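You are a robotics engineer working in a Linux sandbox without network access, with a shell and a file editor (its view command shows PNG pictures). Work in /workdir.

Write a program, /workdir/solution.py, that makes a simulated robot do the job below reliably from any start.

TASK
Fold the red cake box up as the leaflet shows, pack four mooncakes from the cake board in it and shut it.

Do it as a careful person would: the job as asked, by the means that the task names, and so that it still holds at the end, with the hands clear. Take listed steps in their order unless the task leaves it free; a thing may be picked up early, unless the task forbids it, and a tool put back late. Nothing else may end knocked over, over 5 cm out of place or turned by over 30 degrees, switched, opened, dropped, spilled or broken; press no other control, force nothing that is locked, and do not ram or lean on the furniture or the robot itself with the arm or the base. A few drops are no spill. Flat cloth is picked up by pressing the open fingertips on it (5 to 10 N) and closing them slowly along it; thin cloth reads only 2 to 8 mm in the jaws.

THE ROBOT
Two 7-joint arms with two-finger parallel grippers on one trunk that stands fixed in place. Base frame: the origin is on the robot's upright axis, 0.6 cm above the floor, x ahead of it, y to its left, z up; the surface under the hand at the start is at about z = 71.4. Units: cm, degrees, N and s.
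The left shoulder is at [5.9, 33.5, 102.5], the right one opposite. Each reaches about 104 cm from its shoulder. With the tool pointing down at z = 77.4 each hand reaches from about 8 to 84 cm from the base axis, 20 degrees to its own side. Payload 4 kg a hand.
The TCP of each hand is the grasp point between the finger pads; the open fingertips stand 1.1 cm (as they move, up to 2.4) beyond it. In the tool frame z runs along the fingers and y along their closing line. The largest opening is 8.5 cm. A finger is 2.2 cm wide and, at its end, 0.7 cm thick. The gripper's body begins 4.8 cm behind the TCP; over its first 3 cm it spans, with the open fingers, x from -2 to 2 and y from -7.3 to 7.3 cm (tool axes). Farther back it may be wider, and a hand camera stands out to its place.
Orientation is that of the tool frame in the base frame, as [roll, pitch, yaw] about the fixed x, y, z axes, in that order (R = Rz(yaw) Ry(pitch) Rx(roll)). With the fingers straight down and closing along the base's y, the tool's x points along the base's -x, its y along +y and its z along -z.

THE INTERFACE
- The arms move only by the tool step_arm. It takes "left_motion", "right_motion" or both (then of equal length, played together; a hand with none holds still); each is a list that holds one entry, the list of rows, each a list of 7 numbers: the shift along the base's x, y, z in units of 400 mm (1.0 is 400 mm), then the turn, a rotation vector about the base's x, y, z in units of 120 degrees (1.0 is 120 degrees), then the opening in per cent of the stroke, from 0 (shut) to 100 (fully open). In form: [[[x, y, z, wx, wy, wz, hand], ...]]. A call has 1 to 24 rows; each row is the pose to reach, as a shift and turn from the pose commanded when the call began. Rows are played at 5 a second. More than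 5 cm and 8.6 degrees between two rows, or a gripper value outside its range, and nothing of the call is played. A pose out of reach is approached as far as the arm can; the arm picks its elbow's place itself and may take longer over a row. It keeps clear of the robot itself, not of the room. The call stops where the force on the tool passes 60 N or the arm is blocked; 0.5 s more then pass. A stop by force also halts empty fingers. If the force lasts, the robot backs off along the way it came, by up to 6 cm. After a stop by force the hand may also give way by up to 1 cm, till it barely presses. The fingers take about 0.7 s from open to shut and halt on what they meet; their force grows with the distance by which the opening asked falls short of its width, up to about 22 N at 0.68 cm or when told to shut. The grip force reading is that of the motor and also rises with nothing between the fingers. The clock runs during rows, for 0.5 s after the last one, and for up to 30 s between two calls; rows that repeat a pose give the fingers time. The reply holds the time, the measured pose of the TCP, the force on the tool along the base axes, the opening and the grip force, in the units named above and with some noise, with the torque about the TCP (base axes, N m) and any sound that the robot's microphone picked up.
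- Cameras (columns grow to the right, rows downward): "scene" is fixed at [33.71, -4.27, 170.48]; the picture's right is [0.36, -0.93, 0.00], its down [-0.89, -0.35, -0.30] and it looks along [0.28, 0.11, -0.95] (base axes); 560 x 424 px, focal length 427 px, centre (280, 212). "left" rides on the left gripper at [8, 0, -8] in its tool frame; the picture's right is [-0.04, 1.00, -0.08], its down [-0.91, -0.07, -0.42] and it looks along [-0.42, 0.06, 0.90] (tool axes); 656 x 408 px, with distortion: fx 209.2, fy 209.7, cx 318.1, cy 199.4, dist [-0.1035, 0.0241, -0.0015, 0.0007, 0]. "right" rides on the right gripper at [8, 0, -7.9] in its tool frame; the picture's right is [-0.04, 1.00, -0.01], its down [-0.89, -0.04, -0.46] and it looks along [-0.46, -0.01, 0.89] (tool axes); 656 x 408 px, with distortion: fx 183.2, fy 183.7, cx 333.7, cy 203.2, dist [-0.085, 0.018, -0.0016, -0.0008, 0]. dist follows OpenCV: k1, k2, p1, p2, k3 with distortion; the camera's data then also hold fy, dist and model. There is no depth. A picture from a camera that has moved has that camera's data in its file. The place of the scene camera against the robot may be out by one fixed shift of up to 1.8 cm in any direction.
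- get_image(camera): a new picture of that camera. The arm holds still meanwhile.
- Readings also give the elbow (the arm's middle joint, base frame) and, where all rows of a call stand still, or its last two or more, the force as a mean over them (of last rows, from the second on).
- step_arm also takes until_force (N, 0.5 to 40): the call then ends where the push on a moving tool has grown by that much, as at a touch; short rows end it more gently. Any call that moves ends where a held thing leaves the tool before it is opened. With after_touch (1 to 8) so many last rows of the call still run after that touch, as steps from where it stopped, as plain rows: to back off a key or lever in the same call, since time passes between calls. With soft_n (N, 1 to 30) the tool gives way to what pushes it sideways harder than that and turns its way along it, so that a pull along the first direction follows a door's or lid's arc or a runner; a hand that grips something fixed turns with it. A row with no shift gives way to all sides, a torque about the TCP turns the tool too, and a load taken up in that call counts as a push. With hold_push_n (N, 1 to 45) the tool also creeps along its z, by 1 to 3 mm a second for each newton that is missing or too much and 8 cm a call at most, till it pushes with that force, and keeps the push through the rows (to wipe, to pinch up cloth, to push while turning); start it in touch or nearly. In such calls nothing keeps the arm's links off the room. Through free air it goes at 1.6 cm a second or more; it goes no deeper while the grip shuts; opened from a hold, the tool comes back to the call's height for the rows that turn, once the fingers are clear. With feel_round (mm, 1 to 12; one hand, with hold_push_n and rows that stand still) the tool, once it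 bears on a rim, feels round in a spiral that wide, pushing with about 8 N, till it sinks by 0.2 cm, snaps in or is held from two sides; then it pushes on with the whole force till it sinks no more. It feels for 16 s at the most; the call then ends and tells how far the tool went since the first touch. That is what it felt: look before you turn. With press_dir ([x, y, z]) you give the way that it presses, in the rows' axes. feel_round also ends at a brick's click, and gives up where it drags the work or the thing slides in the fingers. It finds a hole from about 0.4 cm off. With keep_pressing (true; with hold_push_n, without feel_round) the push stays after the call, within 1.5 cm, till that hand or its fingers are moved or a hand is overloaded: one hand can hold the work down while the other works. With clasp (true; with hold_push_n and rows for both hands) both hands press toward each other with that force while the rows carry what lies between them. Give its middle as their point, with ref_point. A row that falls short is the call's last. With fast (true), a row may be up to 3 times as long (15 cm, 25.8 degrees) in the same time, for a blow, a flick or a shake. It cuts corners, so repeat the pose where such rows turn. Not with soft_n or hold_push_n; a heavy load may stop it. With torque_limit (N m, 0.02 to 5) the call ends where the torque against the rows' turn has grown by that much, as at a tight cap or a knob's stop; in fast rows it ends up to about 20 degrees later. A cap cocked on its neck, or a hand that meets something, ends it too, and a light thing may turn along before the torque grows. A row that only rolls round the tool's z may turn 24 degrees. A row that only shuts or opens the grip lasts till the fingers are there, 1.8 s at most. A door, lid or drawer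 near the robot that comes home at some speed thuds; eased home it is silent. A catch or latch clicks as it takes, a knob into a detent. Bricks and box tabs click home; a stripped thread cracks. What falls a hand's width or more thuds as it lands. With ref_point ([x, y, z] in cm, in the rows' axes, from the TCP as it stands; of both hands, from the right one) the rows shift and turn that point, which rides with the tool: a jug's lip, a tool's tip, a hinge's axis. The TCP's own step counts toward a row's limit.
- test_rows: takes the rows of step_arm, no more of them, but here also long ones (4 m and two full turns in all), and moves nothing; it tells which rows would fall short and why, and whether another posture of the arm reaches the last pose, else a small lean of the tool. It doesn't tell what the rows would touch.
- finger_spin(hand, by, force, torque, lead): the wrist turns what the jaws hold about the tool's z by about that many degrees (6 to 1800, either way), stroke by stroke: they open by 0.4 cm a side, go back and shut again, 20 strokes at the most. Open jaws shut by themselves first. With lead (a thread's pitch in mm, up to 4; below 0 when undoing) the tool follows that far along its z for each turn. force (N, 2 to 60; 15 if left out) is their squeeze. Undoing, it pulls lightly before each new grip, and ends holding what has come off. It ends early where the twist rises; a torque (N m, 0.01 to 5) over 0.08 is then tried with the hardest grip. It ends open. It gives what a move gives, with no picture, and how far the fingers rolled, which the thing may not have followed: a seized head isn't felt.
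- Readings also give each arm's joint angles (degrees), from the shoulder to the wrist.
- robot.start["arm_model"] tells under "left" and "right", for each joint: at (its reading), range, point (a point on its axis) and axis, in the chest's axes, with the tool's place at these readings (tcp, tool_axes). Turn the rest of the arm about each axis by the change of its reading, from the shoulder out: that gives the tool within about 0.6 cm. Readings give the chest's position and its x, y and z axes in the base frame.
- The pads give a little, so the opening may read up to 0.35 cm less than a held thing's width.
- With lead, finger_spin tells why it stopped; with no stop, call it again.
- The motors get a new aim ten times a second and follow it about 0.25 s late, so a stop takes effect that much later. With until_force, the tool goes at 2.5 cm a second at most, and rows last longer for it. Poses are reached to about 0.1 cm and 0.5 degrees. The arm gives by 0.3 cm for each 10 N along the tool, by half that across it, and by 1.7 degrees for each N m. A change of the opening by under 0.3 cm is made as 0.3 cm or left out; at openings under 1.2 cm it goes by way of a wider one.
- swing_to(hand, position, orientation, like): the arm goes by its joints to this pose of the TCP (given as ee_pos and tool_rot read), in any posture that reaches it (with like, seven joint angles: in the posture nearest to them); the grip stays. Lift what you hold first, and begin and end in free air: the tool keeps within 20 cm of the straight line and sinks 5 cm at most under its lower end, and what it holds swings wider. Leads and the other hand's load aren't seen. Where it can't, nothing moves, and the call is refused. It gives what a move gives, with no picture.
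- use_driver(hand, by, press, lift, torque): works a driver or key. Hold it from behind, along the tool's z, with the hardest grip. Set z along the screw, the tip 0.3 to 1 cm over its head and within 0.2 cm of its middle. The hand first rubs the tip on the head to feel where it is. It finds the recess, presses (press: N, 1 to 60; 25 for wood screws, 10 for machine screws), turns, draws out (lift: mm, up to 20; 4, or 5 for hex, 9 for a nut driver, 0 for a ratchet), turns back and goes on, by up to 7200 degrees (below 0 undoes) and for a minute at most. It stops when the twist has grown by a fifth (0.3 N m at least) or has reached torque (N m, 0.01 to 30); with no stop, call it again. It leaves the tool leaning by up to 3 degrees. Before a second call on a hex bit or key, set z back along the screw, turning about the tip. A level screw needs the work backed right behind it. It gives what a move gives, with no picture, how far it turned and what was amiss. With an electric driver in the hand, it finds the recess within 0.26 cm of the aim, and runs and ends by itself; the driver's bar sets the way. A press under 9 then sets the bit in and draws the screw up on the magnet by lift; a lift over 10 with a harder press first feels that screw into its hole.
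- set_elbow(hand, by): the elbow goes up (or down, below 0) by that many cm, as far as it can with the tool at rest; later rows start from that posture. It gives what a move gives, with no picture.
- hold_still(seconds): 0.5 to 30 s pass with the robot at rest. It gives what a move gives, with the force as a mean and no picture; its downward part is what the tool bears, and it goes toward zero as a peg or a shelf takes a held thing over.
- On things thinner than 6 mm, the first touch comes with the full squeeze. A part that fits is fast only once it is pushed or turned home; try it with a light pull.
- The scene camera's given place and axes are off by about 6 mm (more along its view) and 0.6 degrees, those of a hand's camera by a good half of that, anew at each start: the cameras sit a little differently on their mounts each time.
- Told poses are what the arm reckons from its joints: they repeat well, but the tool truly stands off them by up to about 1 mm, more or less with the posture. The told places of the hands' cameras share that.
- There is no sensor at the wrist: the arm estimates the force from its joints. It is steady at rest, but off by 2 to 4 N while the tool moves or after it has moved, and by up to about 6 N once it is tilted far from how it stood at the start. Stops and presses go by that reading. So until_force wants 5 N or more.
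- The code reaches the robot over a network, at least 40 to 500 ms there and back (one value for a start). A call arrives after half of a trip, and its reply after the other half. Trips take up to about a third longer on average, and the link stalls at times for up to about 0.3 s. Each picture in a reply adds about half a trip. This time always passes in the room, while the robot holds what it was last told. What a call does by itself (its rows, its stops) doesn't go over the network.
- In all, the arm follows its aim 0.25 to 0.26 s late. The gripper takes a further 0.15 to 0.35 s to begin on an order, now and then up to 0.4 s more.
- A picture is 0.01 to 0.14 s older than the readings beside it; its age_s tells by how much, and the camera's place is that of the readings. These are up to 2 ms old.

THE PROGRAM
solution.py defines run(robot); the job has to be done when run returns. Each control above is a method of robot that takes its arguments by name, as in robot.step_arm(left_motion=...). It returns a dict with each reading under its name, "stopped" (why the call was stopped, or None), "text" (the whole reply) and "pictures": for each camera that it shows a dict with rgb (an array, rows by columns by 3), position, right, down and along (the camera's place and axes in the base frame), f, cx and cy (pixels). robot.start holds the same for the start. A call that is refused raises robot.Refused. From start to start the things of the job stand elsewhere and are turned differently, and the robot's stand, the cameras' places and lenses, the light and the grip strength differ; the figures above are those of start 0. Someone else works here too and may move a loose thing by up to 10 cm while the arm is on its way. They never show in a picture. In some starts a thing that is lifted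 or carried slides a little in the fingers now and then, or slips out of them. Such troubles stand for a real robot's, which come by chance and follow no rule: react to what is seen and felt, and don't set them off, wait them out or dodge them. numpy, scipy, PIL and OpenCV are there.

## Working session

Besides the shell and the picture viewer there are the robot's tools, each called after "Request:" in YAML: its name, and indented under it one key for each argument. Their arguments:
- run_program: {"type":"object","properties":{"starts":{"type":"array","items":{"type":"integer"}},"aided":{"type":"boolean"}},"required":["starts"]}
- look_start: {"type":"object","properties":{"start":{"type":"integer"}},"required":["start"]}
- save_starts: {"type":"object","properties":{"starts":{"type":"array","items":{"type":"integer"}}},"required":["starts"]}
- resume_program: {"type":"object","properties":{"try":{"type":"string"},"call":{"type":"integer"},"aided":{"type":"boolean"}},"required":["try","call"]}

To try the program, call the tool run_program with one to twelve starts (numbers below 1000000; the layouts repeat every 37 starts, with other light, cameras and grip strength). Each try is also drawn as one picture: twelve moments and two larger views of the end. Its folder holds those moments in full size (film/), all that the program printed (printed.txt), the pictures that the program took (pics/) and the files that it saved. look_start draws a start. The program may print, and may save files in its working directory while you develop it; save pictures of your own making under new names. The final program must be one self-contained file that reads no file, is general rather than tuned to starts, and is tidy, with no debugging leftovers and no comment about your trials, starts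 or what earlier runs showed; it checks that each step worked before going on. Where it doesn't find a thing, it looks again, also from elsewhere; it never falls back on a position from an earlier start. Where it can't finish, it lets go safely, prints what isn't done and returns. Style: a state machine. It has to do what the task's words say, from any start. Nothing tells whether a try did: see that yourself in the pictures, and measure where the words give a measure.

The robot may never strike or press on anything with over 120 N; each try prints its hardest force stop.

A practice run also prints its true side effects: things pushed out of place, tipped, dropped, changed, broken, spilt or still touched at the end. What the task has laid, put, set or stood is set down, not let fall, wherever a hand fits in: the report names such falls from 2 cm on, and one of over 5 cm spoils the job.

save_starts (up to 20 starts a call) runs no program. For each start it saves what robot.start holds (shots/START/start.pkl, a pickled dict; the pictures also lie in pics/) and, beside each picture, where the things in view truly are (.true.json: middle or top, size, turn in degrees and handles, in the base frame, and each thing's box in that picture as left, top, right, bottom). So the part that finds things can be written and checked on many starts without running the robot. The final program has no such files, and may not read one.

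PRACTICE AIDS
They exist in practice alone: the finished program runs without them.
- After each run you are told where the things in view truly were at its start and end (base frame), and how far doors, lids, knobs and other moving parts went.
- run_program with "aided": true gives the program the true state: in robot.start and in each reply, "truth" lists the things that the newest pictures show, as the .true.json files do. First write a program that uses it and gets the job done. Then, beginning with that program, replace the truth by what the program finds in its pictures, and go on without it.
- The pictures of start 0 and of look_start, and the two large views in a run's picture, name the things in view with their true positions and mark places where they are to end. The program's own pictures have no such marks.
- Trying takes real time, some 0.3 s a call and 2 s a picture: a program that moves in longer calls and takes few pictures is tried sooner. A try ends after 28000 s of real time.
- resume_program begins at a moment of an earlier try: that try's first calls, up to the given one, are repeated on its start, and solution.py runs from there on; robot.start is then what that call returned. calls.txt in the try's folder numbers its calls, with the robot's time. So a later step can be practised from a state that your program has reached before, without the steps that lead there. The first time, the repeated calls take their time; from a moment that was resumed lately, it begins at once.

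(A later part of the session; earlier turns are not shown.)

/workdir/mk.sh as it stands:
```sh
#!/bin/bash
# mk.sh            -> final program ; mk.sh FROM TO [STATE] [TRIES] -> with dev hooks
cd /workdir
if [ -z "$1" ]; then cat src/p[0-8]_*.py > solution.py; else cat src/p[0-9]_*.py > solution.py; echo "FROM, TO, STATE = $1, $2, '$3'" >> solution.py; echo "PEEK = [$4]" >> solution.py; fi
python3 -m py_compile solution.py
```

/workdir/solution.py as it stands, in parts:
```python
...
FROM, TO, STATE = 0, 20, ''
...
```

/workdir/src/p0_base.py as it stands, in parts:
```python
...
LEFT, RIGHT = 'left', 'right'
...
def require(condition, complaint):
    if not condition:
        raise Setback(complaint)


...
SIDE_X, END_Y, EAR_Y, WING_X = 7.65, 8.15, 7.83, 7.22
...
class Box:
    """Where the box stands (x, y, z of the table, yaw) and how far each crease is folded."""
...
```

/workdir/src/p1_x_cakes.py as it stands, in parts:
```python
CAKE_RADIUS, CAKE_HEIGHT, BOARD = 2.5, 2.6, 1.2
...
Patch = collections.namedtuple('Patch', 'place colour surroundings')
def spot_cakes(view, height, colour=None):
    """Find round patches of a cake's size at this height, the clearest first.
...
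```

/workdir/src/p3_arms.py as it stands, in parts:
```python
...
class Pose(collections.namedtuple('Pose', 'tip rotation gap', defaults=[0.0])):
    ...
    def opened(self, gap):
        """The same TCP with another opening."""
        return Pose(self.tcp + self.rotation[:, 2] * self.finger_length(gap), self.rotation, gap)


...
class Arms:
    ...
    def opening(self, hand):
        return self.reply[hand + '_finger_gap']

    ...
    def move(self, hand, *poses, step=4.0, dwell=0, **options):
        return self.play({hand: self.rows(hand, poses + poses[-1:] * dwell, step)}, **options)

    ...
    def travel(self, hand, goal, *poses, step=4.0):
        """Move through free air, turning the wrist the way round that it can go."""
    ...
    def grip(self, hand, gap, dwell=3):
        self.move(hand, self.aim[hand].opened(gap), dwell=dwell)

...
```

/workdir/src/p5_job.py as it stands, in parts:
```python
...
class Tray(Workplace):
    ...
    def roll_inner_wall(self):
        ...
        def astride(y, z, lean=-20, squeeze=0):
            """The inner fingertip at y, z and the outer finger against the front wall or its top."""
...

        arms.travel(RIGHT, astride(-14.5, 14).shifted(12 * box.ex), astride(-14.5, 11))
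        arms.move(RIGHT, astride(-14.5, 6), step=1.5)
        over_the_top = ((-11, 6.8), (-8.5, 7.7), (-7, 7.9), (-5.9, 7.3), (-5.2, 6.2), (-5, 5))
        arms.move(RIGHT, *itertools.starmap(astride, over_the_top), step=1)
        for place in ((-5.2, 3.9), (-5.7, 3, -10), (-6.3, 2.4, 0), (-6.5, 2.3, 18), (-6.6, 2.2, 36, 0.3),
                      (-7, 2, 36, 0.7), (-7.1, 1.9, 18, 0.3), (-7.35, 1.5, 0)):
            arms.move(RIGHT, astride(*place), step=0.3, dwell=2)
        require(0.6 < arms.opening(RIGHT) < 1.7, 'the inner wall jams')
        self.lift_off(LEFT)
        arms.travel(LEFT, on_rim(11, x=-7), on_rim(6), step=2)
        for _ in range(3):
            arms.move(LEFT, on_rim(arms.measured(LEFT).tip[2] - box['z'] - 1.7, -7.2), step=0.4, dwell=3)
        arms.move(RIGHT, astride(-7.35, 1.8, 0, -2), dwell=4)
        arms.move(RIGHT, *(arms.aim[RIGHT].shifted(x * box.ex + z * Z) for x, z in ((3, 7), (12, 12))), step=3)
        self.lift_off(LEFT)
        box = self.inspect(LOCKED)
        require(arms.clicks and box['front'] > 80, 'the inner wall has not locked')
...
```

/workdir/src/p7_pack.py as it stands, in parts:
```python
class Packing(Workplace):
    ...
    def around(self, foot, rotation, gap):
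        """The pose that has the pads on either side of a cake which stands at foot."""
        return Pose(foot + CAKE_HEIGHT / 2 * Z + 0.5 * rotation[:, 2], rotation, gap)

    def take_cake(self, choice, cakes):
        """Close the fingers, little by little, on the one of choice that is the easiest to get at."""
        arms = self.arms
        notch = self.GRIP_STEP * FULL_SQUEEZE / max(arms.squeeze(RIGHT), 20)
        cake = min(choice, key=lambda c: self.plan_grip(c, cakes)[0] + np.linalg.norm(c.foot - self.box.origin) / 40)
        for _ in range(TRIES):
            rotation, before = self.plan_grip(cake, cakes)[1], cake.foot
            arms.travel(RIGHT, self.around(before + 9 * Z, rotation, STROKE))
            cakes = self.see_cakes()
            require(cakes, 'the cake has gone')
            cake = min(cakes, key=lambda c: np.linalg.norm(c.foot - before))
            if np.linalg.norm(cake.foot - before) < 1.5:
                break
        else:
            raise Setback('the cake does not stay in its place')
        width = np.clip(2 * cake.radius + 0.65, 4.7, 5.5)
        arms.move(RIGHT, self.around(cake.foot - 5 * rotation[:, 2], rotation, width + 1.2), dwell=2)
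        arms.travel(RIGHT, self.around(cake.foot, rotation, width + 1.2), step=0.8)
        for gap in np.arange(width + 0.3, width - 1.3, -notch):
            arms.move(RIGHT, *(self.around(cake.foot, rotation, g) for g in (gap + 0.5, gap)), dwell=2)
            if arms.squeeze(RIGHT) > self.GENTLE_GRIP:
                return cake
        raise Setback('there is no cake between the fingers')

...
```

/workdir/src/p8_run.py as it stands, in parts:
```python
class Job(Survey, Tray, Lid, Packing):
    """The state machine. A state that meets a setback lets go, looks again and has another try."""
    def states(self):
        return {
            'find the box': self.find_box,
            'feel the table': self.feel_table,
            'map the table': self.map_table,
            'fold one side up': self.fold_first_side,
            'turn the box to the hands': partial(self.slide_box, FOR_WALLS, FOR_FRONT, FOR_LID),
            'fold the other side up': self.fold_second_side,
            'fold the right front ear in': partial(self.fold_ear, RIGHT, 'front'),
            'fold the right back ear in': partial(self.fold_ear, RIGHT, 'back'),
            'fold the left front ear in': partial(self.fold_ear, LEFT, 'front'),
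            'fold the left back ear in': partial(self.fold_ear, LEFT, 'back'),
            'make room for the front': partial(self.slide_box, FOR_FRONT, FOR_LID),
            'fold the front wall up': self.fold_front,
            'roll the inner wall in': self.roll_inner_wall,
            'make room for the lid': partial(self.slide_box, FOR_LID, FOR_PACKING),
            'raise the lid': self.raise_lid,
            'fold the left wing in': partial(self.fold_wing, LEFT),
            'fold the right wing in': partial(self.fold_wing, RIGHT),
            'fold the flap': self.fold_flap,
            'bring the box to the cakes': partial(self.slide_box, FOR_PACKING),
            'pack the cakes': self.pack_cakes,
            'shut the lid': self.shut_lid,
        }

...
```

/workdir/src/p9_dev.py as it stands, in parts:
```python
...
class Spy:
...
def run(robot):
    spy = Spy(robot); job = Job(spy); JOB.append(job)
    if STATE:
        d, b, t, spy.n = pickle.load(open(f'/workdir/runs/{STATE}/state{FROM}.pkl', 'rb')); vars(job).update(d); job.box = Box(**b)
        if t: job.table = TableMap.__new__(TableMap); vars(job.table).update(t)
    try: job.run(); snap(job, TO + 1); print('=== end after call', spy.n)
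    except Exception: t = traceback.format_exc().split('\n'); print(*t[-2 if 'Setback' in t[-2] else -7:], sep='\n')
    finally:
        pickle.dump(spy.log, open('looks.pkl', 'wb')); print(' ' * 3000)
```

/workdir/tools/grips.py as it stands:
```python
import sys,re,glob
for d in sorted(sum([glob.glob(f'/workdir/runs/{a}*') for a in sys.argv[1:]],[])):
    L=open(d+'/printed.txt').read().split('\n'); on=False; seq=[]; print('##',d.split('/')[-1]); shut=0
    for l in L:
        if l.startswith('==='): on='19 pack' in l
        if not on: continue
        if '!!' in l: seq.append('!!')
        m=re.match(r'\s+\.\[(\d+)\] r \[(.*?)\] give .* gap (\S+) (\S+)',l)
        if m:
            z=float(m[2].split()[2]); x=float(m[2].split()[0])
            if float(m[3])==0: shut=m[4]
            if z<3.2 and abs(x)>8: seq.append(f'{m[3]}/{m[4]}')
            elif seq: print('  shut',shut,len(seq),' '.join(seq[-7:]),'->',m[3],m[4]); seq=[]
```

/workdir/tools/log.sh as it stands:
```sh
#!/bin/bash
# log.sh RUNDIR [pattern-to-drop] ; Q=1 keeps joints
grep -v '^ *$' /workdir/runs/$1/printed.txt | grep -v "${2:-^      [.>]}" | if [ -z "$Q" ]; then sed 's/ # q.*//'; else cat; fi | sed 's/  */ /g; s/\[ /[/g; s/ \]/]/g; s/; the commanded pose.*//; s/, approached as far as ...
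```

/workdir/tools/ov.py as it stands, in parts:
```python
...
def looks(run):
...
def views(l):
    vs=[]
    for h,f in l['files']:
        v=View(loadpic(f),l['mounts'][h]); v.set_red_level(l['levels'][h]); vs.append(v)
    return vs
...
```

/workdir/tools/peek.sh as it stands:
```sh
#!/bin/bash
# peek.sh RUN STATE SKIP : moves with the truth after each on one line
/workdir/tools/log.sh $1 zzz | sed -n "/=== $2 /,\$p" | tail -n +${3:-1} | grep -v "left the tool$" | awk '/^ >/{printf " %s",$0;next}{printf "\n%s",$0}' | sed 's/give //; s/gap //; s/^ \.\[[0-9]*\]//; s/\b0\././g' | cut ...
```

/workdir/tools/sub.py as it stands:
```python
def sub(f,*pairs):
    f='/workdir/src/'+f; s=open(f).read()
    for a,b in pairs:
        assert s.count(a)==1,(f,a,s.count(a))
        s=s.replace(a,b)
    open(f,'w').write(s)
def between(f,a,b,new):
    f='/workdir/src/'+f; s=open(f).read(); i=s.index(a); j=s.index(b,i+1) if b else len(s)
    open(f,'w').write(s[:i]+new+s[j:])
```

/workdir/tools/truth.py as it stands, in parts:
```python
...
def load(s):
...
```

```bash
cd /workdir && cat > /tmp/e.py <<'E'
exec(open('/workdir/tools/sub.py').read())
sub('p9_dev.py',("""    spy = Spy(robot); job = Job(spy); JOB.append(job)
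""","""    global FROM, TO, STATE
    spy = Spy(robot); job = Job(spy); JOB.append(job)
    if ':' in STATE:
        def off(c):
            n = pickle.load(open(f'/workdir/runs/{c[0]}/state{c[1]}.pkl', 'rb'))[3]
            t = [float(l.split()[1]) for l in open(f'/workdir/runs/{c[0]}/calls.txt') if l.split()[0] == str(n)]
            return abs(t[0] - robot.start['time_s'])
        c = min((c.split(':') for c in STATE.split(',')), key=off); STATE, FROM, TO = c[0], int(c[1]), int(c[2])
"""))
sub('p7_pack.py',("""        for gap in np.arange(width + 0.3, width - 1.3, -notch):
            arms.move(RIGHT, *(self.around(cake.foot, rotation, g) for g in (gap + 0.5, gap)), dwell=2)
""","""        for gap in np.arange(width + 0.3, width - 1.3, -notch):
            arms.move(RIGHT, grip.opened(gap + 0.5), grip.opened(gap), dwell=2)
"""),
("""        arms.travel(RIGHT, self.around(cake.foot, rotation, width + 1.2), step=0.8)
""","""        grip = self.around(cake.foot, rotation, width)
        arms.travel(RIGHT, grip.opened(width + 1.2), step=0.8)
"""))
sub('p5_job.py',("""        require(0.6 < arms.opening(RIGHT) < 1.7, 'the inner wall jams')
""","""        if arms.opening(RIGHT) > 1.5:
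            for place in ((-5.3, 2.5, 0), (-5.3, 1, 0), (-6, 1, 0), (-6.6, 1.3, 0), (-7.35, 1.7, 0), (-7.35, 1, 0, 0.3)):
                arms.move(RIGHT, astride(*place), step=0.3, dwell=2)
        require(0.6 < arms.opening(RIGHT) < 1.7, 'the inner wall jams')
"""))
E
python3 /tmp/e.py && ./mk.sh 0 0 "058_start16:20:20,058_start32:19:19,058_start2:12:12" 12,20 && for d in runs/058_*; do echo -n "$(basename $d) "; tools/peek.sh $(basename $d) 12 1 | grep -v '!!' | grep -B1 -m3 "^ l" | tail -2 | head -1;  tools/peek.sh $(basename $d) 12 1 | grep -v '!!' | sed -n '19p'; done
```

```text
058_start1  l [-1.3 1.6 1.] [-.07 -.02 .03] .0 37.5
 r [2.4 -7.6 2.2] [.12 .25 .42] .95 13.7
058_start16  l [-1.2 1.5 1.] [-.01 -.06 -.05] .0 42.0
 r [2.4 -7.7 1.8] [.07 .11 -.05] 1.08 6.0
058_start2  l [-1.2 1.7 1.] [.01 .07 -.05] .0 25.4
 r [2.2 -7.5 3.1] [-.06 .31 1.28] 1.73 19.2
058_start28  l [-1.3 1.6 1.] [-.12 -.02 .04] .0 64.7
 r [2.4 -7.5 2.6] [.08 .29 .78] 1.07 7.2
058_start31  l [-1.2 1.6 1.] [.02 .04 -.] .0 19.3
 r [2.2 -7.3 2.9] [-.04 .49 1.12] 1.43 10.3
058_start32  l [-1.3 1.7 1.] [-.08 .08 -.03] .0 73.8
 r [2. -7.6 2.5] [-.24 .24 .71] 1.21 15.3
058_start36  l [-1.2 1.6 1.] [-. .01 .01] .0 37.2
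 r [2.1 -7.4 3.1] [-.14 .36 1.25] 1.23 12.2
058_start9  l [-1.2 1.6 1.] [. -.04 -.] .0 62.0
 r [2.3 -7.5 2.2] [.04 .27 .4] .92 11.0
```

Request:
resume_program:
  try: "058_start2"
  call: 208
  aided: true

```text
start 2: the program ran to its end; ended at 472 s after 63 calls; force stops 0; side effects: none; picture: runs/059_start2/film.png
truly, at the start (base frame, cm): red cake box middle [50.6, 17.8, 72.5], turned -81.0 degrees; mooncake middle [62.1, -9.0, 74.9], turned -99.0 degrees; red cake box inside top [50.7, 17.9, 72.6], turned -81.0 degrees; mooncake middle [54.9, -10.9, 74.9], turned -44.0 degrees; mooncake middle [66.7, -15.9, 74.9], turned -87.0 degrees; mooncake middle [60.3, -18.2, 74.9], turned -10.0 degrees; red cake box left side middle [49.0, 27.5, 72.5], turned to 0.0 degrees (shut 90.0, open 0.0); red cake box back wall middle [60.7, 19.5, 72.5], turned to -0.0 degrees (shut 90.0, open 0.0); red cake box front wall middle [40.4, 16.2, 72.5], turned to -0.0 degrees (shut 90.0, open 0.0); red cake box left back ear middle [59.1, 29.2, 72.5], turned to 0.0 degrees (shut 90.0, open 0.0); red cake box right side middle [52.1, 8.2, 72.5], turned to 0.0 degrees (shut 90.0, open 0.0); red cake box left front ear middle [38.6, 25.8, 72.5], turned to -0.0 degrees (shut 90.0, open 0.0); red cake box wall top middle [37.9, 15.8, 72.5], turned to -0.0 degrees (shut 90.0, open 0.0); red cake box inner wall middle [35.5, 15.4, 72.5], turned to 0.0 degrees (shut 90.0, open 0.0); cake board middle [60.1, -13.5, 72.9], turned -56.0 degrees; red cake box right back ear middle [62.3, 9.8, 72.5], turned to 0.0 degrees (shut 90.0, open 0.0)
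truly, at the end (base frame, cm): red cake box middle [51.2, 17.7, 72.5], turned -82.0 degrees; mooncake middle [62.1, -9.0, 74.9], turned -99.0 degrees; red cake box inside top [51.3, 17.7, 72.6], turned -82.0 degrees; mooncake middle [54.9, -10.9, 74.9], turned -44.0 degrees; mooncake middle [66.7, -15.9, 74.9], turned -87.0 degrees; mooncake middle [60.3, -18.2, 74.9], turned -10.0 degrees; red cake box right side middle [52.3, 10.1, 74.7], turned to 89.2 degrees (shut 90.0, open 0.0); red cake box left side middle [50.0, 25.3, 74.7], turned to 89.2 degrees (shut 90.0, open 0.0); red cake box left back ear middle [58.1, 24.0, 74.7], turned to 91.0 degrees (shut 90.0, open 0.0); cake board middle [60.1, -13.5, 72.9], turned -56.0 degrees; red cake box wall top middle [43.4, 16.5, 76.9], turned to 70.2 degrees (shut 90.0, open 0.0); red cake box right back ear middle [59.7, 13.7, 74.7], turned to 90.0 degrees (shut 90.0, open 0.0); red cake box inner wall middle [43.8, 16.6, 74.9], turned to 107.5 degrees (shut 90.0, open 0.0); red cake box front wall middle [43.1, 16.5, 74.7], turned to 89.6 degrees (shut 90.0, open 0.0); red cake box left lid wing middle [70.1, 29.5, 72.5], turned to 0.0 degrees (shut 90.0, open 0.0); red cake box back wall middle [61.4, 19.2, 72.5], turned to 0.0 degrees (shut 90.0, open 0.0)
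truly, parts that move: red cake box left side turns from 90 (shut) to 0 (open) degrees: 0 at the start, 0 to 156.1 on the way, 89.2 at the end; red cake box back wall turns from 90 (shut) to 0 (open) degrees: -0 at the start, -0 to -0 on the way, 0 at the end; red cake box front wall turns from 90 (shut) to 0 (open) degrees: -0 at the start, -0 to 90.6 on the way, 89.6 at the end; red cake box left back ear turns from 90 (shut) to 0 (open) degrees: 0 at the start, -63.5 to 160.1 on the way, 91 at the end; red cake box right side turns from 90 (shut) to 0 (open) degrees: 0 at the start, 0 to 155.3 on the way, 89.2 at the end; red cake box left front ear turns from 90 (shut) to 0 (open) degrees: -0 at the start, -63.5 to 160.6 on the way, 89.6 at the end; red cake box wall top turns from 90 (shut) to 0 (open) degrees: -0 at the start, -0 to 97.7 on the way, 70.2 at the end; red cake box inner wall turns from 90 (shut) to 0 (open) degrees: 0 at the start, 0 to 108.6 on the way, 107.5 at the end
```

Request:
resume_program:
  try: "058_start32"
  call: 335
  aided: true

```text
start 32: the program ran to its end; ended at 1211 s after 261 calls; force stops 0; side effects: none; picture: runs/060_start32/film.png
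truly, at the start (base frame, cm): red cake box middle [45.0, 17.0, 72.6], turned -43.0 degrees; mooncake middle [47.1, -8.3, 75.0], turned 99.0 degrees; red cake box inside top [45.1, 17.2, 72.7], turned -43.0 degrees; mooncake middle [49.4, -17.4, 75.0], turned -100.0 degrees; mooncake middle [54.7, -11.8, 75.0], turned -175.0 degrees; mooncake middle [42.1, -12.3, 75.0], turned -103.0 degrees; red cake box back wall middle [52.0, 24.6, 72.6], turned to -0.0 degrees (shut 90.0, open 0.0); red cake box right back ear middle [59.2, 17.9, 72.6], turned to 0.0 degrees (shut 90.0, open 0.0); red cake box right side middle [52.2, 10.4, 72.6], turned to 0.0 degrees (shut 90.0, open 0.0); cake board middle [48.3, -12.4, 73.0], turned 63.0 degrees; red cake box left back ear middle [44.8, 31.2, 72.6], turned to 0.0 degrees (shut 90.0, open 0.0); red cake box left side middle [37.8, 23.7, 72.6], turned to 0.0 degrees (shut 90.0, open 0.0); red cake box lid middle [58.7, 31.8, 72.6], turned to 0.0 degrees (shut 90.0, open 0.0); red cake box right lid wing middle [65.4, 26.0, 72.6], turned to 0.0 degrees (shut 90.0, open 0.0); red cake box front wall middle [38.0, 9.5, 72.6], turned to -0.0 degrees (shut 90.0, open 0.0); red cake box right front ear middle [45.0, 2.7, 72.6], turned to -0.0 degrees (shut 90.0, open 0.0)
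truly, at the end (base frame, cm): red cake box middle [51.9, 27.1, 72.6], turned -128.0 degrees; mooncake middle [57.1, 27.7, 74.1], turned 43.0 degrees; red cake box inside top [52.0, 27.0, 72.7], turned -128.0 degrees; mooncake middle [52.9, 22.5, 74.2], turned 148.0 degrees; mooncake middle [51.8, 31.4, 74.2], turned -137.0 degrees; mooncake middle [47.9, 26.4, 74.2], turned -140.0 degrees; red cake box right side middle [47.3, 21.1, 74.8], turned to 91.7 degrees (shut 90.0, open 0.0); red cake box wall top middle [45.7, 31.9, 76.9], turned to 86.6 degrees (shut 90.0, open 0.0); red cake box right back ear middle [54.9, 18.2, 74.7], turned to 90.5 degrees (shut 90.0, open 0.0); red cake box inner wall middle [46.0, 31.6, 74.8], turned to 92.4 degrees (shut 90.0, open 0.0); red cake box front wall middle [45.4, 32.1, 74.8], turned to 89.3 degrees (shut 90.0, open 0.0); red cake box left side middle [56.6, 33.1, 74.8], turned to 90.3 degrees (shut 90.0, open 0.0); red cake box right lid wing middle [61.4, 10.7, 80.7], turned to 89.9 degrees (shut 90.0, open 0.0); red cake box back wall middle [59.8, 21.0, 73.8], turned to 33.9 degrees (shut 90.0, open 0.0); red cake box left back ear middle [61.3, 26.4, 74.7], turned to 90.4 degrees (shut 90.0, open 0.0); red cake box lid middle [66.3, 16.0, 79.1], turned to -1.1 degrees (shut 90.0, open 0.0)
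truly, parts that move: red cake box back wall turns from 90 (shut) to 0 (open) degrees: -0 at the start, -0.8 to 81 on the way, 33.9 at the end; red cake box right back ear turns from 90 (shut) to 0 (open) degrees: 0 at the start, -54 to 157.8 on the way, 90.5 at the end; red cake box right side turns from 90 (shut) to 0 (open) degrees: 0 at the start, 0 to 153.2 on the way, 91.7 at the end; red cake box left back ear turns from 90 (shut) to 0 (open) degrees: 0 at the start, -61.7 to 159.2 on the way, 90.4 at the end; red cake box left side turns from 90 (shut) to 0 (open) degrees: 0 at the start, 0 to 155.5 on the way, 90.3 at the end; red cake box lid turns from 90 (shut) to 0 (open) degrees: 0 at the start, -1.6 to 9.9 on the way, -1.1 at the end; red cake box right lid wing turns from 90 (shut) to 0 (open) degrees: 0 at the start, 0 to 155.6 on the way, 89.9 at the end; red cake box front wall turns from 90 (shut) to 0 (open) degrees: -0 at the start, -0.1 to 90.7 on the way, 89.3 at the end
```

Request:
resume_program:
  try: "058_start16"
  call: 466
  aided: true

```text
start 16: the program ran to its end; ended at 1000 s after 40 calls; force stops 0; side effects: none; picture: runs/061_start16/film.png
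truly, at the start (base frame, cm): red cake box middle [47.3, 8.1, 72.0], turned 45.0 degrees; mooncake middle [50.0, -12.2, 74.4], turned -55.0 degrees; red cake box inside top [47.1, 8.2, 72.2], turned 45.0 degrees; mooncake middle [42.7, -13.8, 74.4], turned -25.0 degrees; mooncake middle [48.9, -20.8, 74.4], turned 13.0 degrees; mooncake middle [40.1, -22.8, 74.4], turned 91.0 degrees; red cake box right side middle [54.2, 15.0, 72.0], turned to 0.0 degrees (shut 90.0, open 0.0); red cake box right back ear middle [47.0, 22.3, 72.0], turned to 0.0 degrees (shut 90.0, open 0.0); cake board middle [45.6, -17.6, 72.5], turned 169.0 degrees; red cake box back wall middle [40.0, 15.5, 72.0], turned to -0.0 degrees (shut 90.0, open 0.0); red cake box right front ear middle [61.6, 7.5, 72.0], turned to -0.0 degrees (shut 90.0, open 0.0); red cake box front wall middle [54.5, 0.8, 72.0], turned to -0.0 degrees (shut 90.0, open 0.0); red cake box wall top middle [56.3, -1.0, 72.0], turned to -0.0 degrees (shut 90.0, open 0.0); red cake box right lid wing middle [39.2, 28.8, 72.0], turned to 0.0 degrees (shut 90.0, open 0.0); red cake box left side middle [40.3, 1.2, 72.0], turned to 0.0 degrees (shut 90.0, open 0.0); red cake box inner wall middle [58.0, -2.8, 72.0], turned to 0.0 degrees (shut 90.0, open 0.0)
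truly, at the end (base frame, cm): red cake box middle [47.3, 12.9, 72.0], turned -87.0 degrees; red cake box inside top [47.4, 12.9, 72.2], turned -87.0 degrees; red cake box left lid wing middle [47.3, 19.9, 74.7], turned to 96.4 degrees (shut 90.0, open 0.0); red cake box left side middle [46.9, 20.5, 74.2], turned to 90.2 degrees (shut 90.0, open 0.0); red cake box right lid wing middle [48.1, 5.7, 74.7], turned to 90.4 degrees (shut 90.0, open 0.0); red cake box right side middle [47.7, 5.3, 74.2], turned to 90.0 degrees (shut 90.0, open 0.0); cake board middle [45.6, -17.6, 72.5], turned 169.0 degrees; red cake box right front ear middle [39.7, 7.5, 74.2], turned to 89.5 degrees (shut 90.0, open 0.0); red cake box lid middle [48.0, 12.9, 76.3], turned to 93.0 degrees (shut 90.0, open 0.0); red cake box wall top middle [39.4, 12.5, 76.3], turned to 85.8 degrees (shut 90.0, open 0.0); red cake box lid flap middle [40.3, 12.5, 74.6], turned to 86.4 degrees (shut 90.0, open 0.0); red cake box inner wall middle [39.8, 12.5, 74.2], turned to 93.2 degrees (shut 90.0, open 0.0); red cake box front wall middle [39.1, 12.5, 74.2], turned to 89.3 degrees (shut 90.0, open 0.0); red cake box back wall middle [55.5, 13.3, 74.2], turned to 87.0 degrees (shut 90.0, open 0.0)
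truly, parts that move: red cake box right side turns from 90 (shut) to 0 (open) degrees: 0 at the start, 0 to 151.6 on the way, 90 at the end; red cake box right back ear turns from 90 (shut) to 0 (open) degrees: 0 at the start, -47.8 to 159 on the way, 89.3 at the end; red cake box back wall turns from 90 (shut) to 0 (open) degrees: -0 at the start, -0.1 to 90.6 on the way, 87 at the end; red cake box right front ear turns from 90 (shut) to 0 (open) degrees: -0 at the start, -47.8 to 158.5 on the way, 89.5 at the end; red cake box front wall turns from 90 (shut) to 0 (open) degrees: -0 at the start, -0 to 90.8 on the way, 89.3 at the end; red cake box wall top turns from 90 (shut) to 0 (open) degrees: -0 at the start, -0 to 89.4 on the way, 85.8 at the end; red cake box right lid wing turns from 90 (shut) to 0 (open) degrees: 0 at the start, 0 to 159.9 on the way, 90.4 at the end; red cake box left side turns from 90 (shut) to 0 (open) degrees: 0 at the start, 0 to 156.5 on the way, 90.2 at the end
```

```bash
cd /workdir; tools/log.sh 060_start32 | cut -c1-150 | head -30; python3 tools/grips.py 060; tools/peek.sh 061_start16 20 8 | head -24; tools/peek.sh 059_start2 12 9 | head -24
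```

```text
=== 19 pack the cakes (after call 335)
 [337] look l [46.1 12.9 -91.9] err [0.06 -0.02] -0.2 ag [0.88] 
 [339] cakes 0/4 IN
 [341] cakes 3/4 [-0.1 0.1 0.] dD-0.7 [-0. 0. 0.] dD-0.6 [-0. -0. 0.] dD-0.5 IN
 [343] cakes 4/4 [-0.1 -0.1 0.] dD-0.7 [0.1 -0.1 0.] dD-0.5 [0.2 -0.1 0.] dD-0.5 [0.1 -0.3 0.] dD-0.6 IN
 [377] look l [46.1 12.9 -91.9] err [0.07 -0.02] -0.2 ag [0.88] 
 [378] !! stopped in row 1 (right hand): the held thing left the tool
Setback at "pack the cakes": it slipped out of the fingers
=== 19 pack the cakes (after call 380)
 [382] look l [46.1 12.9 -91.8] err [0.06 0.01] -0.1 ag [0.87] 
 [384] cakes 1/4 [0.2 0.8 1.2] dD-1.1 IN
 [386] cakes 3/4 [-0. 0. 0.] dD-0.6 [-0. -0. 0.] dD-0.6 [-0. -0.1 1.2] dD-0.3 IN
 [388] cakes 2/4 [-0.1 -0.3 0.] dD-0.7 [0.3 0.3 1.2] dD-0.9 IN
 [405] look l [46.1 12.9 -91.8] err [0.06 0.01] -0.1 ag [0.87] 
 [409] !! stopped in row 3 (right hand): the held thing left the tool
=== 19 pack the cakes (after call 410)
 [412] look l [52.1 27.3 -127.4] err [-0.12 0.04] 0.4 ag [0.02 0.85] 
 [414] cakes 1/4 [0.3 0.2 1.2] dD-1.3 IN
 [416] cakes 3/4 [-0. 0. 0.] dD-0.6 [-0.1 -0. 0.] dD-0.6 [0.2 -1. 1.2] dD-0.7 IN
 [418] cakes 1/4 [-0. -0.2 0.] dD-0.6 IN
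 [451] look l [52.1 27.3 -127.2] err [-0.13 0.04] 0.5 ag [0.85 0.85] 
=== 19 pack the cakes (after call 455)
 [457] look l [52. 27.2 -127.8] err [-0.1 0.01] -0.1 ag [0.59 0.59 0.59] 
 [459] cakes 1/4 [0. 0.1 0.] dD0.1 IN [-3.5 3.7 1.7]
 [461] cakes 2/4 [-0. 0. 0.] dD-0.6 [-0.1 -0.1 0.] dD-0.6 IN [-3.5 3.7 1.7]
 [463] cakes 2/4 [-0. -0.2 0.] dD-0.7 [0.1 -0.1 0.] dD-0.5 IN [-3.5 3.7 1.7]
 [493] look l [52. 27.2 -127.7] err [-0.12 0.03] -0.1 ag [0.57 0.57 0.57] 
=== 19 pack the cakes (after call 497)
 [499] look l [52. 27.2 -127.8] err [-0.07 0.03] -0.1 ag [0.61 0.61] 
 [501] cakes 2/4 [0.1 0. 0.] dD0.1 [0. 0.1 0.] dD0.1 IN [-3.6 3.7 1.7] [3.1 3.6 1.8]
## 060_start32
  shut 73.9 30 5.04/1.1 4.99/0.6 5.04/0.9 4.95/1.1 4.95/1.3 4.95/1.6 4.88/2.5 -> 4.88 2.4
  shut 73.9 1 !! -> 4.84 0.3
  shut 72.5 13 5.04/0.7 5.04/1.3 5.08/0.3 4.99/1.6 4.99/1.9 4.95/2.2 4.93/3.2 -> 4.93 2.8
  shut 72.5 1 !! -> 5.72 0.0
  shut 67.8 29 4.95/0.8 4.93/0.9 4.95/0.6 4.88/2.0 4.84/1.9 4.88/1.7 4.8/3.2 -> 4.8 3.0
  shut 73.2 26 5.08/0.6 5.08/0.8 5.08/0.9 5.08/0.7 5.04/0.2 4.99/2.0 4.95/2.5 -> 4.95 1.4
  shut 73.1 30 5.04/0.7 4.95/0.8 4.95/0.9 4.93/1.8 4.93/1.8 4.93/1.6 4.88/2.4 -> 4.88 2.1
  shut 73.1 1 !! -> 4.84 3.2
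  shut 73.9 30 5.04/0.3 4.95/1.0 4.95/0.8 4.93/2.2 4.88/1.5 4.93/2.2 4.84/2.9 -> 4.84 2.8
  > [-.2 .3 -.5] 
 [474] look l [47.1 12.6 -86.9] err [.15 -.06] .3 ag [.89] 
 l [-11.4 23.6 2.1] [-.04 .06 .12] .0 42.3  > [-.1 . -.4] fl=45
 l [-3.4 9.2 10.3] [-.06 -.02 .05] 8.53 .0
 l [-3.4 5.8 6.2] [-.06 -.01 -.01] 8.53 .4  > [-.2 .1 -.3] ba=91 li=61
 r [-2. -10.9 6.1] [-.05 -.09 -.03] .0 42.2  > [-.2 .1 -.3] 
 r [-3. -8.8 11.7] [-.02 -.03 -.02] .0 41.7
 r [-3.1 -7.5 9.3] [-.08 -.22 .05] .0 42.5  > [-.2 .1 -.3] ba=84 fl=75 li=73
 l [-3.4 5.7 6.1] [-.08 .09 .04] 8.53 .1
 r [-3.1 -7.1 8.1] [-.1 -.26 .05] .0 41.7  > [-.2 .3 -.6] fl=95 li=75
 l [-3.5 5.4 5.8] [-.08 .03 .09] 8.53 .4
 r [-3. -7.1 6.6] [-.03 -.19 -.04] .0 41.5  > [-.2 .3 -.5] fl=106 li=79
 l [-3.4 5.3 5.5] [-.04 .07 .07] 8.24 1.4
 r [-3. -7.4 5.] [-.01 -.1 -.03] .0 41.6  > [-.2 .3 -.5] ba=86 fl=104 LW=96 li=82
 l [-3.3 5.1 5.3] [.06 .07 .26] 8.24 .0  > [-.2 .3 -.5] li=85
 r [-2. -13.2 8.4] [-.01 -.01 -.02] .0 41.6  > [-.2 .3 -.5] fl=90
 l [-3.4 4.9 4.7] [-.07 .02 .12] 7.96 .9  > [-.2 .3 -.5] ba=88 fl=88 li=92
 l [-3.4 4.9 7.7] [-.02 -.04 .05] 7.96 .1  > [-.3 .2 -.3] 
 l [-3.4 4.9 14.7] [-.07 -.02 .04] 7.96 .1
 r [-2. -13.2 10.8] [-.03 -. .] .0 41.3
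 r [-1.9 -13.2 12.] [.05 -.04 -.] .0 41.9
 l [-20.1 .1 17.1] [-.06 .01 .07] .0 42.1
 r [20. -2.1 17.] [.04 -.03 -.03] .0 42.1
 [506] look lr [47.2 12.8 -87.] err [.05 -.09] -.0 ag [.94 .93] ba=84/nan li=95/93 fl=90/nan 

 [216] look r [51.1 17.8 -80.6] err [-.05 .07] .7 ag [.87] in=7/18 
 r [2.4 -16.3 10.7] [.11 -.07 .04] 3.6 .2
 r [2.3 -16.3 5.8] [-.03 -.07 .1] 3.6 .0  > [.1 -. -.5] 
 r [2.3 -6.7 5.] [-.01 -. .35] 3.6 .2  > [.1 -. -.5] fr=91 in=43 RFE=91 ri=43
 r [2.2 -6.7 4.2] [-.08 .03 .53] 3.48 3.3  > [.1 -. -.5] ri=58
 r [2.2 -7. 3.4] [-.09 -.02 .38] 2.67 3.2  > [.1 -. -.7] in=41 ri=84
 r [2.2 -7.2 3.2] [-.09 .04 .49] 2.12 4.0  > [.1 . -.7] in=49 ri=94
 r [2.3 -7.4 3.3] [.01 .22 .31] 2.48 3.3  > [.1 . -.7] in=51 LFE=90 ri=98
 r [2.4 -7.5 3.6] [.13 .25 .33] 2.52 3.6  > [.1 . -.7] in=58
 r [2.4 -7.5 3.6] [.13 .51 .6] 2.45 18.1  > [.1 . -.7] 
 r [2.3 -7.6 3.5] [-.03 .39 1.02] 2.0 7.5  > [.1 . -.7] 
 r [2.2 -7.5 3.2] [-.08 .29 1.36] 1.65 17.6  > [.1 . -.7] 
 r [2.3 -6.9 2.9] [-.01 -.11 .11] 3.12 1.2  > [.1 . -.8] fr=88 in=47 ri=88
 r [2.2 -6.8 1.6] [-.06 -.01 .25] 3.05 .6  > [.1 . -.8] in=53 ri=94
 r [2.3 -7.2 1.4] [. -.02 .08] 2.4 2.8  > [.1 . -.8] in=62
 r [2.3 -7.3 1.5] [-.02 .17 -.1] 2.25 15.8  > [.1 . -.8] in=65
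 r [2.3 -7.6 1.8] [. .18 -.23] 1.48 14.9  > [.1 . -.9] in=97 ri=74
 r [2.3 -7.6 1.8] [.01 .17 .49] 1.35 18.7  > [.1 . -.9] fr=90 in=101 ri=71
 l [-1.2 1.5 .9] [.02 -.05 -.02] .0 25.6  > [.1 . -.9] 
 l [-1.1 1.5 12.] [.04 -.03 .03] .0 25.3
 l [-4.7 -7.8 6.] [.02 -.09 -.04] .0 25.5  > [.1 . -.9] in=108
 l [-4.7 -7.4 5.1] [. -.2 .84] .0 25.8  > [.1 . -.9] ri=70
 l [-4.7 -7.4 5.1] [-.01 -.2 1.68] .0 25.4  > [.1 . -.9] 
```

```bash
cd /workdir && tools/peek.sh 059_start2 12 33 | head -12; echo; tools/log.sh 058_start16 zzz | awk '/=== 20/{c++} c==2||c==3' | sed 's/give //; s/gap //; s/\b0\././g' | grep -v look | sed -n '6,17p;27,40p' | cut -c1-110; echo; tools/log.sh 060_start32 zzz | sed -n '/\[374\]/,/\[381\]/p;/\[402\]/,/\[413\]/p' | sed 's/give //; s/gap //; s/\b0\././g' | cut -c1-120
```

```text
 r [2.2 -6.8 1.6] [-.06 -.01 .25] 3.05 .6  > [.1 . -.8] in=53 ri=94
 r [2.3 -7.2 1.4] [. -.02 .08] 2.4 2.8  > [.1 . -.8] in=62
 r [2.3 -7.3 1.5] [-.02 .17 -.1] 2.25 15.8  > [.1 . -.8] in=65
 r [2.3 -7.6 1.8] [. .18 -.23] 1.48 14.9  > [.1 . -.9] in=97 ri=74
 r [2.3 -7.6 1.8] [.01 .17 .49] 1.35 18.7  > [.1 . -.9] fr=90 in=101 ri=71
 l [-1.2 1.5 .9] [.02 -.05 -.02] .0 25.6  > [.1 . -.9] 
 l [-1.1 1.5 12.] [.04 -.03 .03] .0 25.3
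 l [-4.7 -7.8 6.] [.02 -.09 -.04] .0 25.5  > [.1 . -.9] in=108
 l [-4.7 -7.4 5.1] [. -.2 .84] .0 25.8  > [.1 . -.9] ri=70
 l [-4.7 -7.4 5.1] [-.01 -.2 1.68] .0 25.4  > [.1 . -.9] 
 l [-4.7 -7.4 5.1] [. -.2 1.68] .0 25.9  > [.1 . -.9] 

 .[506] l [-11.2 13.6 12.2] [.12 .07 -.25] 5.54 .1
 .[507] l [-3.3 9.8 10.6] [.07 .07 -.09] 8.53 .0
 .[508] l [-3.2 7.2 8.5] [.16 1.43 2.28] 8.53 .0
 .[509] r [-2. -10.7 6.3] [.05 -.04 .17] .0 42.3
 .[510] r [-2.9 -8.8 11.9] [.13 -.03 .18] .0 41.7
 .[511] r [-2.9 -7.2 9.3] [.09 -. .09] .0 41.7
 .[512] l [-3.4 6.8 8.1] [-. 1.21 1.99] 8.64 5.8
 .[512] r [-2.9 -7.2 8.2] [.09 -.32 .17] .0 41.8
 .[513] l [-3.3 6.7 8.3] [.07 1.34 2.59] 8.64 4.2
 .[513] r [-2.9 -7. 6.8] [.11 -.12 .19] .0 41.9
 [514] !! stopped in row 4 (left hand): the force on the tool passed its limit at 60 N (the readings are from 
 .[514] l [-3.2 6.6 8.8] [. . .] 8.6 1.9
 .[523] r [-2. -8.8 11.7] [.04 .17 .08] .0 41.4
 .[525] r [-2. -8.9 5.] [.02 .06 .08] .0 41.7
 .[526] r [-2. -8.8 4.3] [-.01 .11 .83] .0 41.7
 .[528] l [-11.3 13.7 12.3] [.08 -.03 -.16] 5.44 .0
 .[529] l [-3.2 8.7 10.] [.17 .24 .41] 8.53 .0
 .[530] l [-3.1 7.2 8.8] [.22 1.46 2.55] 8.42 .0
 .[531] r [-2. -10.5 6.2] [.01 .1 .08] .0 41.7
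 .[532] r [-3. -8.7 11.8] [.04 .05 .11] .0 41.9
 .[533] r [-3. -7.1 9.4] [.03 .11 .13] .0 42.0
 .[534] l [-3.4 6.8 8.2] [-.01 1.18 2.19] 8.6 4.2
 .[534] r [-2.9 -7. 8.1] [.07 -.14 .06] .0 41.3
 .[535] l [-3.4 6.7 8.5] [-. 1.28 2.73] 8.57 2.5
 .[535] r [-3. -6.9 6.7] [.03 .04 .13] .0 41.6
 .[536] l [-3.1 6.5 8.6] [.22 1.31 3.15] 8.5 .0

 .[374] r [21.2 1.8 1.9] [-.01 -.01 -.04] 4.88 2.5
 .[375] r [21.2 1.8 5.5] [-.02 -. -.07] 4.88 2.4
 .[376] r [13. 3.5 5.5] [. -.02 -.09] 4.95 .1
 [377] look l [46.1 12.9 -91.9] err [.07 -.02] -.2 ag [.88] 
 [378] !! stopped in row 1 (right hand): the held thing left the tool
 .[378] r [12.1 3.4 5.9] [. . .] 4.84 .3
Setback at "pack the cakes": it slipped out of the fingers
 .[379] r [12.1 3.4 6.] [.02 .03 -.02] 5.63 .1
 .[380] r [12.1 3.4 16.] [-. -.02 -.] 5.63 .1
=== 19 pack the cakes (after call 380)
 .[381] l [-30. -1.1 25.] [.02 -.04 .03] .0 74.0
 .[402] r [12.1 3.5 2.1] [-.03 -.04 .05] 4.93 3.2
 .[403] r [12.1 3.6 5.6] [-.01 .01 .02] 4.93 2.8
 .[404] r [13. 3.4 5.6] [.03 -.06 .04] 4.93 2.4
 [405] look l [46.1 12.9 -91.8] err [.06 .01] -.1 ag [.87] 
 .[406] r [-3.2 3.5 4.7] [-.01 -.03 -.05] 4.93 3.1
 .[407] r [-4.1 3.7 4.1] [-.75 .2 3.06] 5.17 20.4
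 .[408] r [-3.4 3.7 2.] [-.2 .23 .96] 5.87 4.1
 [409] !! stopped in row 3 (right hand): the held thing left the tool
 .[410] r [-3.2 3.5 8.9] [.02 -.02 -.05] 5.72 .0
=== 19 pack the cakes (after call 410)
 .[411] l [-30. -1.1 25.] [.01 -.01 .02] .0 74.4
 [412] look l [52.1 27.3 -127.4] err [-.12 .04] .4 ag [.02 .85] 
 .[413] r [4. -. 17.1] [-.02 -.01 .08] .0 68.6
```

```bash
cd /workdir && tools/peek.sh 059_start2 12 1 | tail -16; grep -n "click" runs/059_start2/printed.txt | cut -c1-150; echo; tools/peek.sh 058_start31 12 1 | sed -n '19,32p'; sed -n 1,40p tools/ov.py
```

```text
 r [2.3 -7.6 1.8] [. .18 -.23] 1.48 14.9  > [.1 . -.9] in=97 ri=74
 r [2.3 -7.6 1.8] [.01 .17 .49] 1.35 18.7  > [.1 . -.9] fr=90 in=101 ri=71
 l [-1.2 1.5 .9] [.02 -.05 -.02] .0 25.6  > [.1 . -.9] 
 l [-1.1 1.5 12.] [.04 -.03 .03] .0 25.3
 l [-4.7 -7.8 6.] [.02 -.09 -.04] .0 25.5  > [.1 . -.9] in=108
 l [-4.7 -7.4 5.1] [. -.2 .84] .0 25.8  > [.1 . -.9] ri=70
 l [-4.7 -7.4 5.1] [-.01 -.2 1.68] .0 25.4  > [.1 . -.9] 
 l [-4.7 -7.4 5.1] [. -.2 1.68] .0 25.9  > [.1 . -.9] 
 r [2.2 -7.9 2.2] [-.08 -.08 .12] 2.95 .1  > [.1 . -.9] 
 r [14.3 -8. 14.2] [.01 -.14 .11] 2.95 .0
 l [-4.7 -7.2 5.7] [-.01 -.02 -.07] .0 25.9  > [.1 . -.9] 
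 l [-4.7 -7.2 12.] [.01 -.04 .01] .0 25.9
 l [-19.9 2.3 16.9] [-.03 -.01 -.08] .0 25.5
 r [19.6 -4.2 17.] [-.01 .03 .02] .0 25.8
 [271] look lr [51.1 17.8 -81.3] err [-.11 -.04] .1 ag [.99 .95] fr=89/90 ri=87/70 in=93/108 
RuntimeError: <run_path>.Setback: the inner wall has not locked

 r [2.2 -7.3 2.9] [-.04 .49 1.12] 1.43 10.3
 l [-1.2 1.7 .8] [.02 .06 -.11] .0 18.8
 l [-1.2 1.6 11.8] [-.02 .04 -.19] .0 19.2
 l [-4.7 -7.6 5.7] [-.01 .06 -.25] .0 19.6
 l [-4.7 -7.2 5.] [.02 -.04 .97] .0 18.7
 l [-4.7 -7.2 4.9] [. .01 1.57] .0 18.9
 l [-4.7 -7.2 4.9] [. .01 1.69] .0 19.1
 r [2.3 -7.8 2.1] [.01 -.02 .] 2.99 .0
 r [14.4 -7.8 14.1] [.05 .06 -.04] 2.99 .0
 l [-4.7 -7.2 5.5] [.01 .02 -.05] .0 19.5
 l [-4.7 -7.1 12.] [-.03 .06 -.03] .0 19.0
 l [-19.6 -3.7 16.9] [.05 .02 -.09] .0 18.9
 r [19.9 1.7 17.] [-.03 -.02 .] .0 19.3
 [242] look lr [60.4 17.9 -99.1] err [-.02 -.1] .1 ag [.95 .9] fr=87/89 ri=87/88 in=93/91 
# ov.py RUN n [n...] : overlay of the fitted model for the looks at these calls
import sys,pickle,glob,json; sys.path.insert(0,'/workdir/tools')
from cam import loadpic
exec(''.join(open(f).read() for f in sorted(glob.glob('/workdir/src/p[0-8]_*.py'))))
np.set_printoptions(precision=2,suppress=True,linewidth=200)
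def looks(run):
    L=pickle.load(open(f'/workdir/runs/{run}/looks.pkl','rb')); F={}
    for f in sorted(glob.glob(f'/workdir/runs/{run}/pics/*.png')):
        F.setdefault(tuple(np.round(json.load(open(f[:-3]+'json'))['position'],2)),[]).append(f)
    for l in L:
        l['files']=[]
        for h,n,p in l['pics']:
            k=min(F,key=lambda k:np.abs(np.array(k)-p).sum()); l['files'].append((h,F[k].pop(0) if len(F[k])>1 else F[k][0]))
    return L
def views(l):
    vs=[]
    for h,f in l['files']:
        v=View(loadpic(f),l['mounts'][h]); v.set_red_level(l['levels'][h]); vs.append(v)
    return vs
def overlay(v,box):
    im=np.clip(v.rgb[:,:,::-1]*1.25,0,255).astype(np.uint8).copy()
    e=(v.score>0)^ndimage.binary_erosion(v.score>0); im[e]=(255,255,0); im[v.score==0]=im[v.score==0]//2+(60,0,0)
    for p in v.outline(box)[1]: cv2.circle(im,tuple(np.round(p).astype(int)),1,(0,255,0),-1)
    return im
def mont(ims,cols=3,sc=.75):
    while len(ims)%cols: ims.append(ims[0]*0)
    cv2.imwrite('/workdir/v/a.png',cv2.resize(np.vstack([np.hstack(ims[i:i+cols]) for i in range(0,len(ims),cols)]),None,fx=sc,fy=sc,interpolation=cv2.INTER_AREA))
if __name__=='__main__':
    ims=[]
    for a in sys.argv[1:]:
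        if '_' in a: L=looks(a); continue
        for l in L:
            if l['n']==int(a): ims+=[overlay(v,Box(**l['fit'])) for v in views(l)]
    mont(ims,min(3,len(ims)) if len(ims)!=4 else 2)
```

```bash
cd /workdir && for r in 056_start21 056_start6 057_start26; do echo "## $r"; tools/peek.sh $r 12 1 | grep -B2 -A3 "heard" | cut -c1-140; done; for r in 1 9 16 28 31 32 36; do tools/peek.sh 058_start$r 12 1 | grep -m1 -A1 "heard" | tr '\n' ' ' | cut -c1-150; echo; done; ls runs/059_start2/pics | tail -24 | grep png | tr '\n' ' '
```

```text
## 056_start21
## 056_start6
## 057_start26
 [256] !! heard: click, click  l [-4.7 -7.3 5.] [.02 -.1 .84] .0 37.9 

 [272] !! heard: click, click  l [-4.6 -7.3 4.9] [.06 -.09 1.54] .0 62.4 

 [245] !! heard: click, click  l [-4.6 -7.4 5.] [.14 -.18 .9] .0 41.3 

 [203] !! heard: click, click  l [-4.6 -7.2 4.9] [.03 .02 1.48] .0 64.0 



 [257] !! heard: click, click  l [-4.7 -7.2 5.] [-.01 -.04 1.48] .0 36.7 

286_right.png 288_right.png 291_right.png 293_left.png 296_left.png 298_left.png 300_left.png 302_left.png 304_right.png 307_left.png 313_left.png 314_right.png 
```

```bash
cd /workdir && for d in runs/05[5-9]_*; do echo -n "$(basename $d): "; grep -n "heard\|=== 1[23] \|has not locked" $d/printed.txt | sed 's/^[0-9]*: *//; s/roll the inner wall in//; s/make room for the lid//; s/after call//' | cut -c1-90 | tr '\n' '|' | cut -c1-300; echo; done
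```

```text
055_start1: === 12  ( 231)|[250] !! heard: click, click|=== 13  ( 261)|

055_start2: === 12  ( 205)|[236] !! heard: thud | stops so far: 1, the hardest at 60 N|

055_start21: 
055_start25: 
055_start26: === 12  ( 202)|

055_start31: === 12  ( 240)|[261] !! heard: click, click | stopped in row 7 (right hand): the held thing left the tool|=== 13  ( 272)|

055_start32: === 12  ( 212)|[231] !! heard: click, click|[243] !! heard: thud | stops so far: 1, the hardest at 61 N|

055_start6: 
056_start2: === 12  ( 208)|RuntimeError: <run_path>.Setback: the inner wall has not locked|

056_start21: === 12  ( 192)|[227] !! heard: click, click | stopped in row 10 (right hand): the held thing left the too|

056_start25: === 12  ( 192)|[223] !! heard: click, click | stopped in row 10 (right hand): the held thing left the too|

056_start26: === 12  ( 205)|

056_start31: === 12  ( 209)|

056_start6: === 12  ( 192)|[223] !! heard: click, click | stopped in row 11 (right hand): the held thing left the too|

057_start26: === 12  ( 205)|[243] !! heard: click, click | stopped in row 7 (right hand): the held thing left the tool|

058_start1: === 12  ( 234)|[256] !! heard: click, click|=== 13  ( 267)|

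058_start16: === 12  ( 223)|[245] !! heard: click, click|=== 13  ( 256)|

058_start2: === 12  ( 208)|=== 12  ( 233)|=== 12  ( 258)|=== 12  ( 284)|=== 12  ( 311)|

058_start28: === 12  ( 179)|[203] !! heard: click, click|=== 13  ( 213)|

058_start31: === 12  ( 209)|[231] !! heard: click, click | stopped in row 6 (right hand): the held thing left the tool|=== 13  ( 242)|

058_start32: === 12  ( 216)|[238] !! heard: click, click | stopped in row 6 (right hand): the held thing left the tool|=== 13  ( 250)|

058_start36: === 12  ( 234)|[257] !! heard: click, click|=== 13  ( 266)|

058_start9: === 12  ( 250)|[272] !! heard: click, click|=== 13  ( 282)|

059_start2: === 12  ( 208)|RuntimeError: <run_path>.Setback: the inner wall has not locked|
```

```bash
cd /workdir && cat > tools/board.py <<'E'
import sys; A=sys.argv[1:]; sys.argv=sys.argv[:1]
exec(open('/workdir/tools/ov.py').read().split("if __name__")[0])
for run in A:
    out=[]
    for l in looks(run):
        if 'cakes' not in l or not l['sample']: continue
        v=views(l)[0]; box=Box(**l['fit']); s=Patch(*l['sample']); board=np.median(s.surroundings,0)
        for p in spot_cakes(v,box['z']+BOARD+CAKE_HEIGHT/2,s.colour):
            q=min(l['cakes'],key=lambda q:np.linalg.norm(q['centre'][:2]-p.place[:2])); h=q['foot_top_z'][0]-box['z']
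            if np.all(abs((p.place-box.origin)@box.axes[:,:2])<SIDE_X): continue
            f=np.mean(np.linalg.norm(p.surroundings-board,axis=1)<0.15); d=np.linalg.norm(p.place-v.eye)
            if d<26 or h<.7: out.append(('T' if h<.7 else '')+f"{f:.2f}"[1:]+(f"@{l['n']}" if f<.35 or h<.7 else ''))
    print(run,*out)
E
python3 tools/board.py 060_start32 058_start1 058_start9 058_start16 058_start28 058_start31 058_start32 058_start36
```

```text
060_start32 .50 .92 .75 .88 T.29@384 T.25@386 T.33@388 T.21@414 T.12@416 T.00@418 .79 .92 .54 .92 .75
058_start1 .71 .00 .67 .62 .83 .71 .71 .75 .92
058_start9 .75 .00 .96 .00 .58 .58 .88 .67 .62
058_start16 .88 .92 .88 .17@369 .83 .00 .88 .29@405 .21@438
058_start28 .50 .88 .58 .79 .54 .79 .00 .88 .83 .92 .75 .79 .83
058_start31 .67 .96 .96 .96 .42 .92 .42 .00 .00
058_start32 .75 .50 .88 .92 .75 .00 .00 .67 .75 .79
058_start36 .83 .92 .67 .42 .88 .88 .88 .67
```

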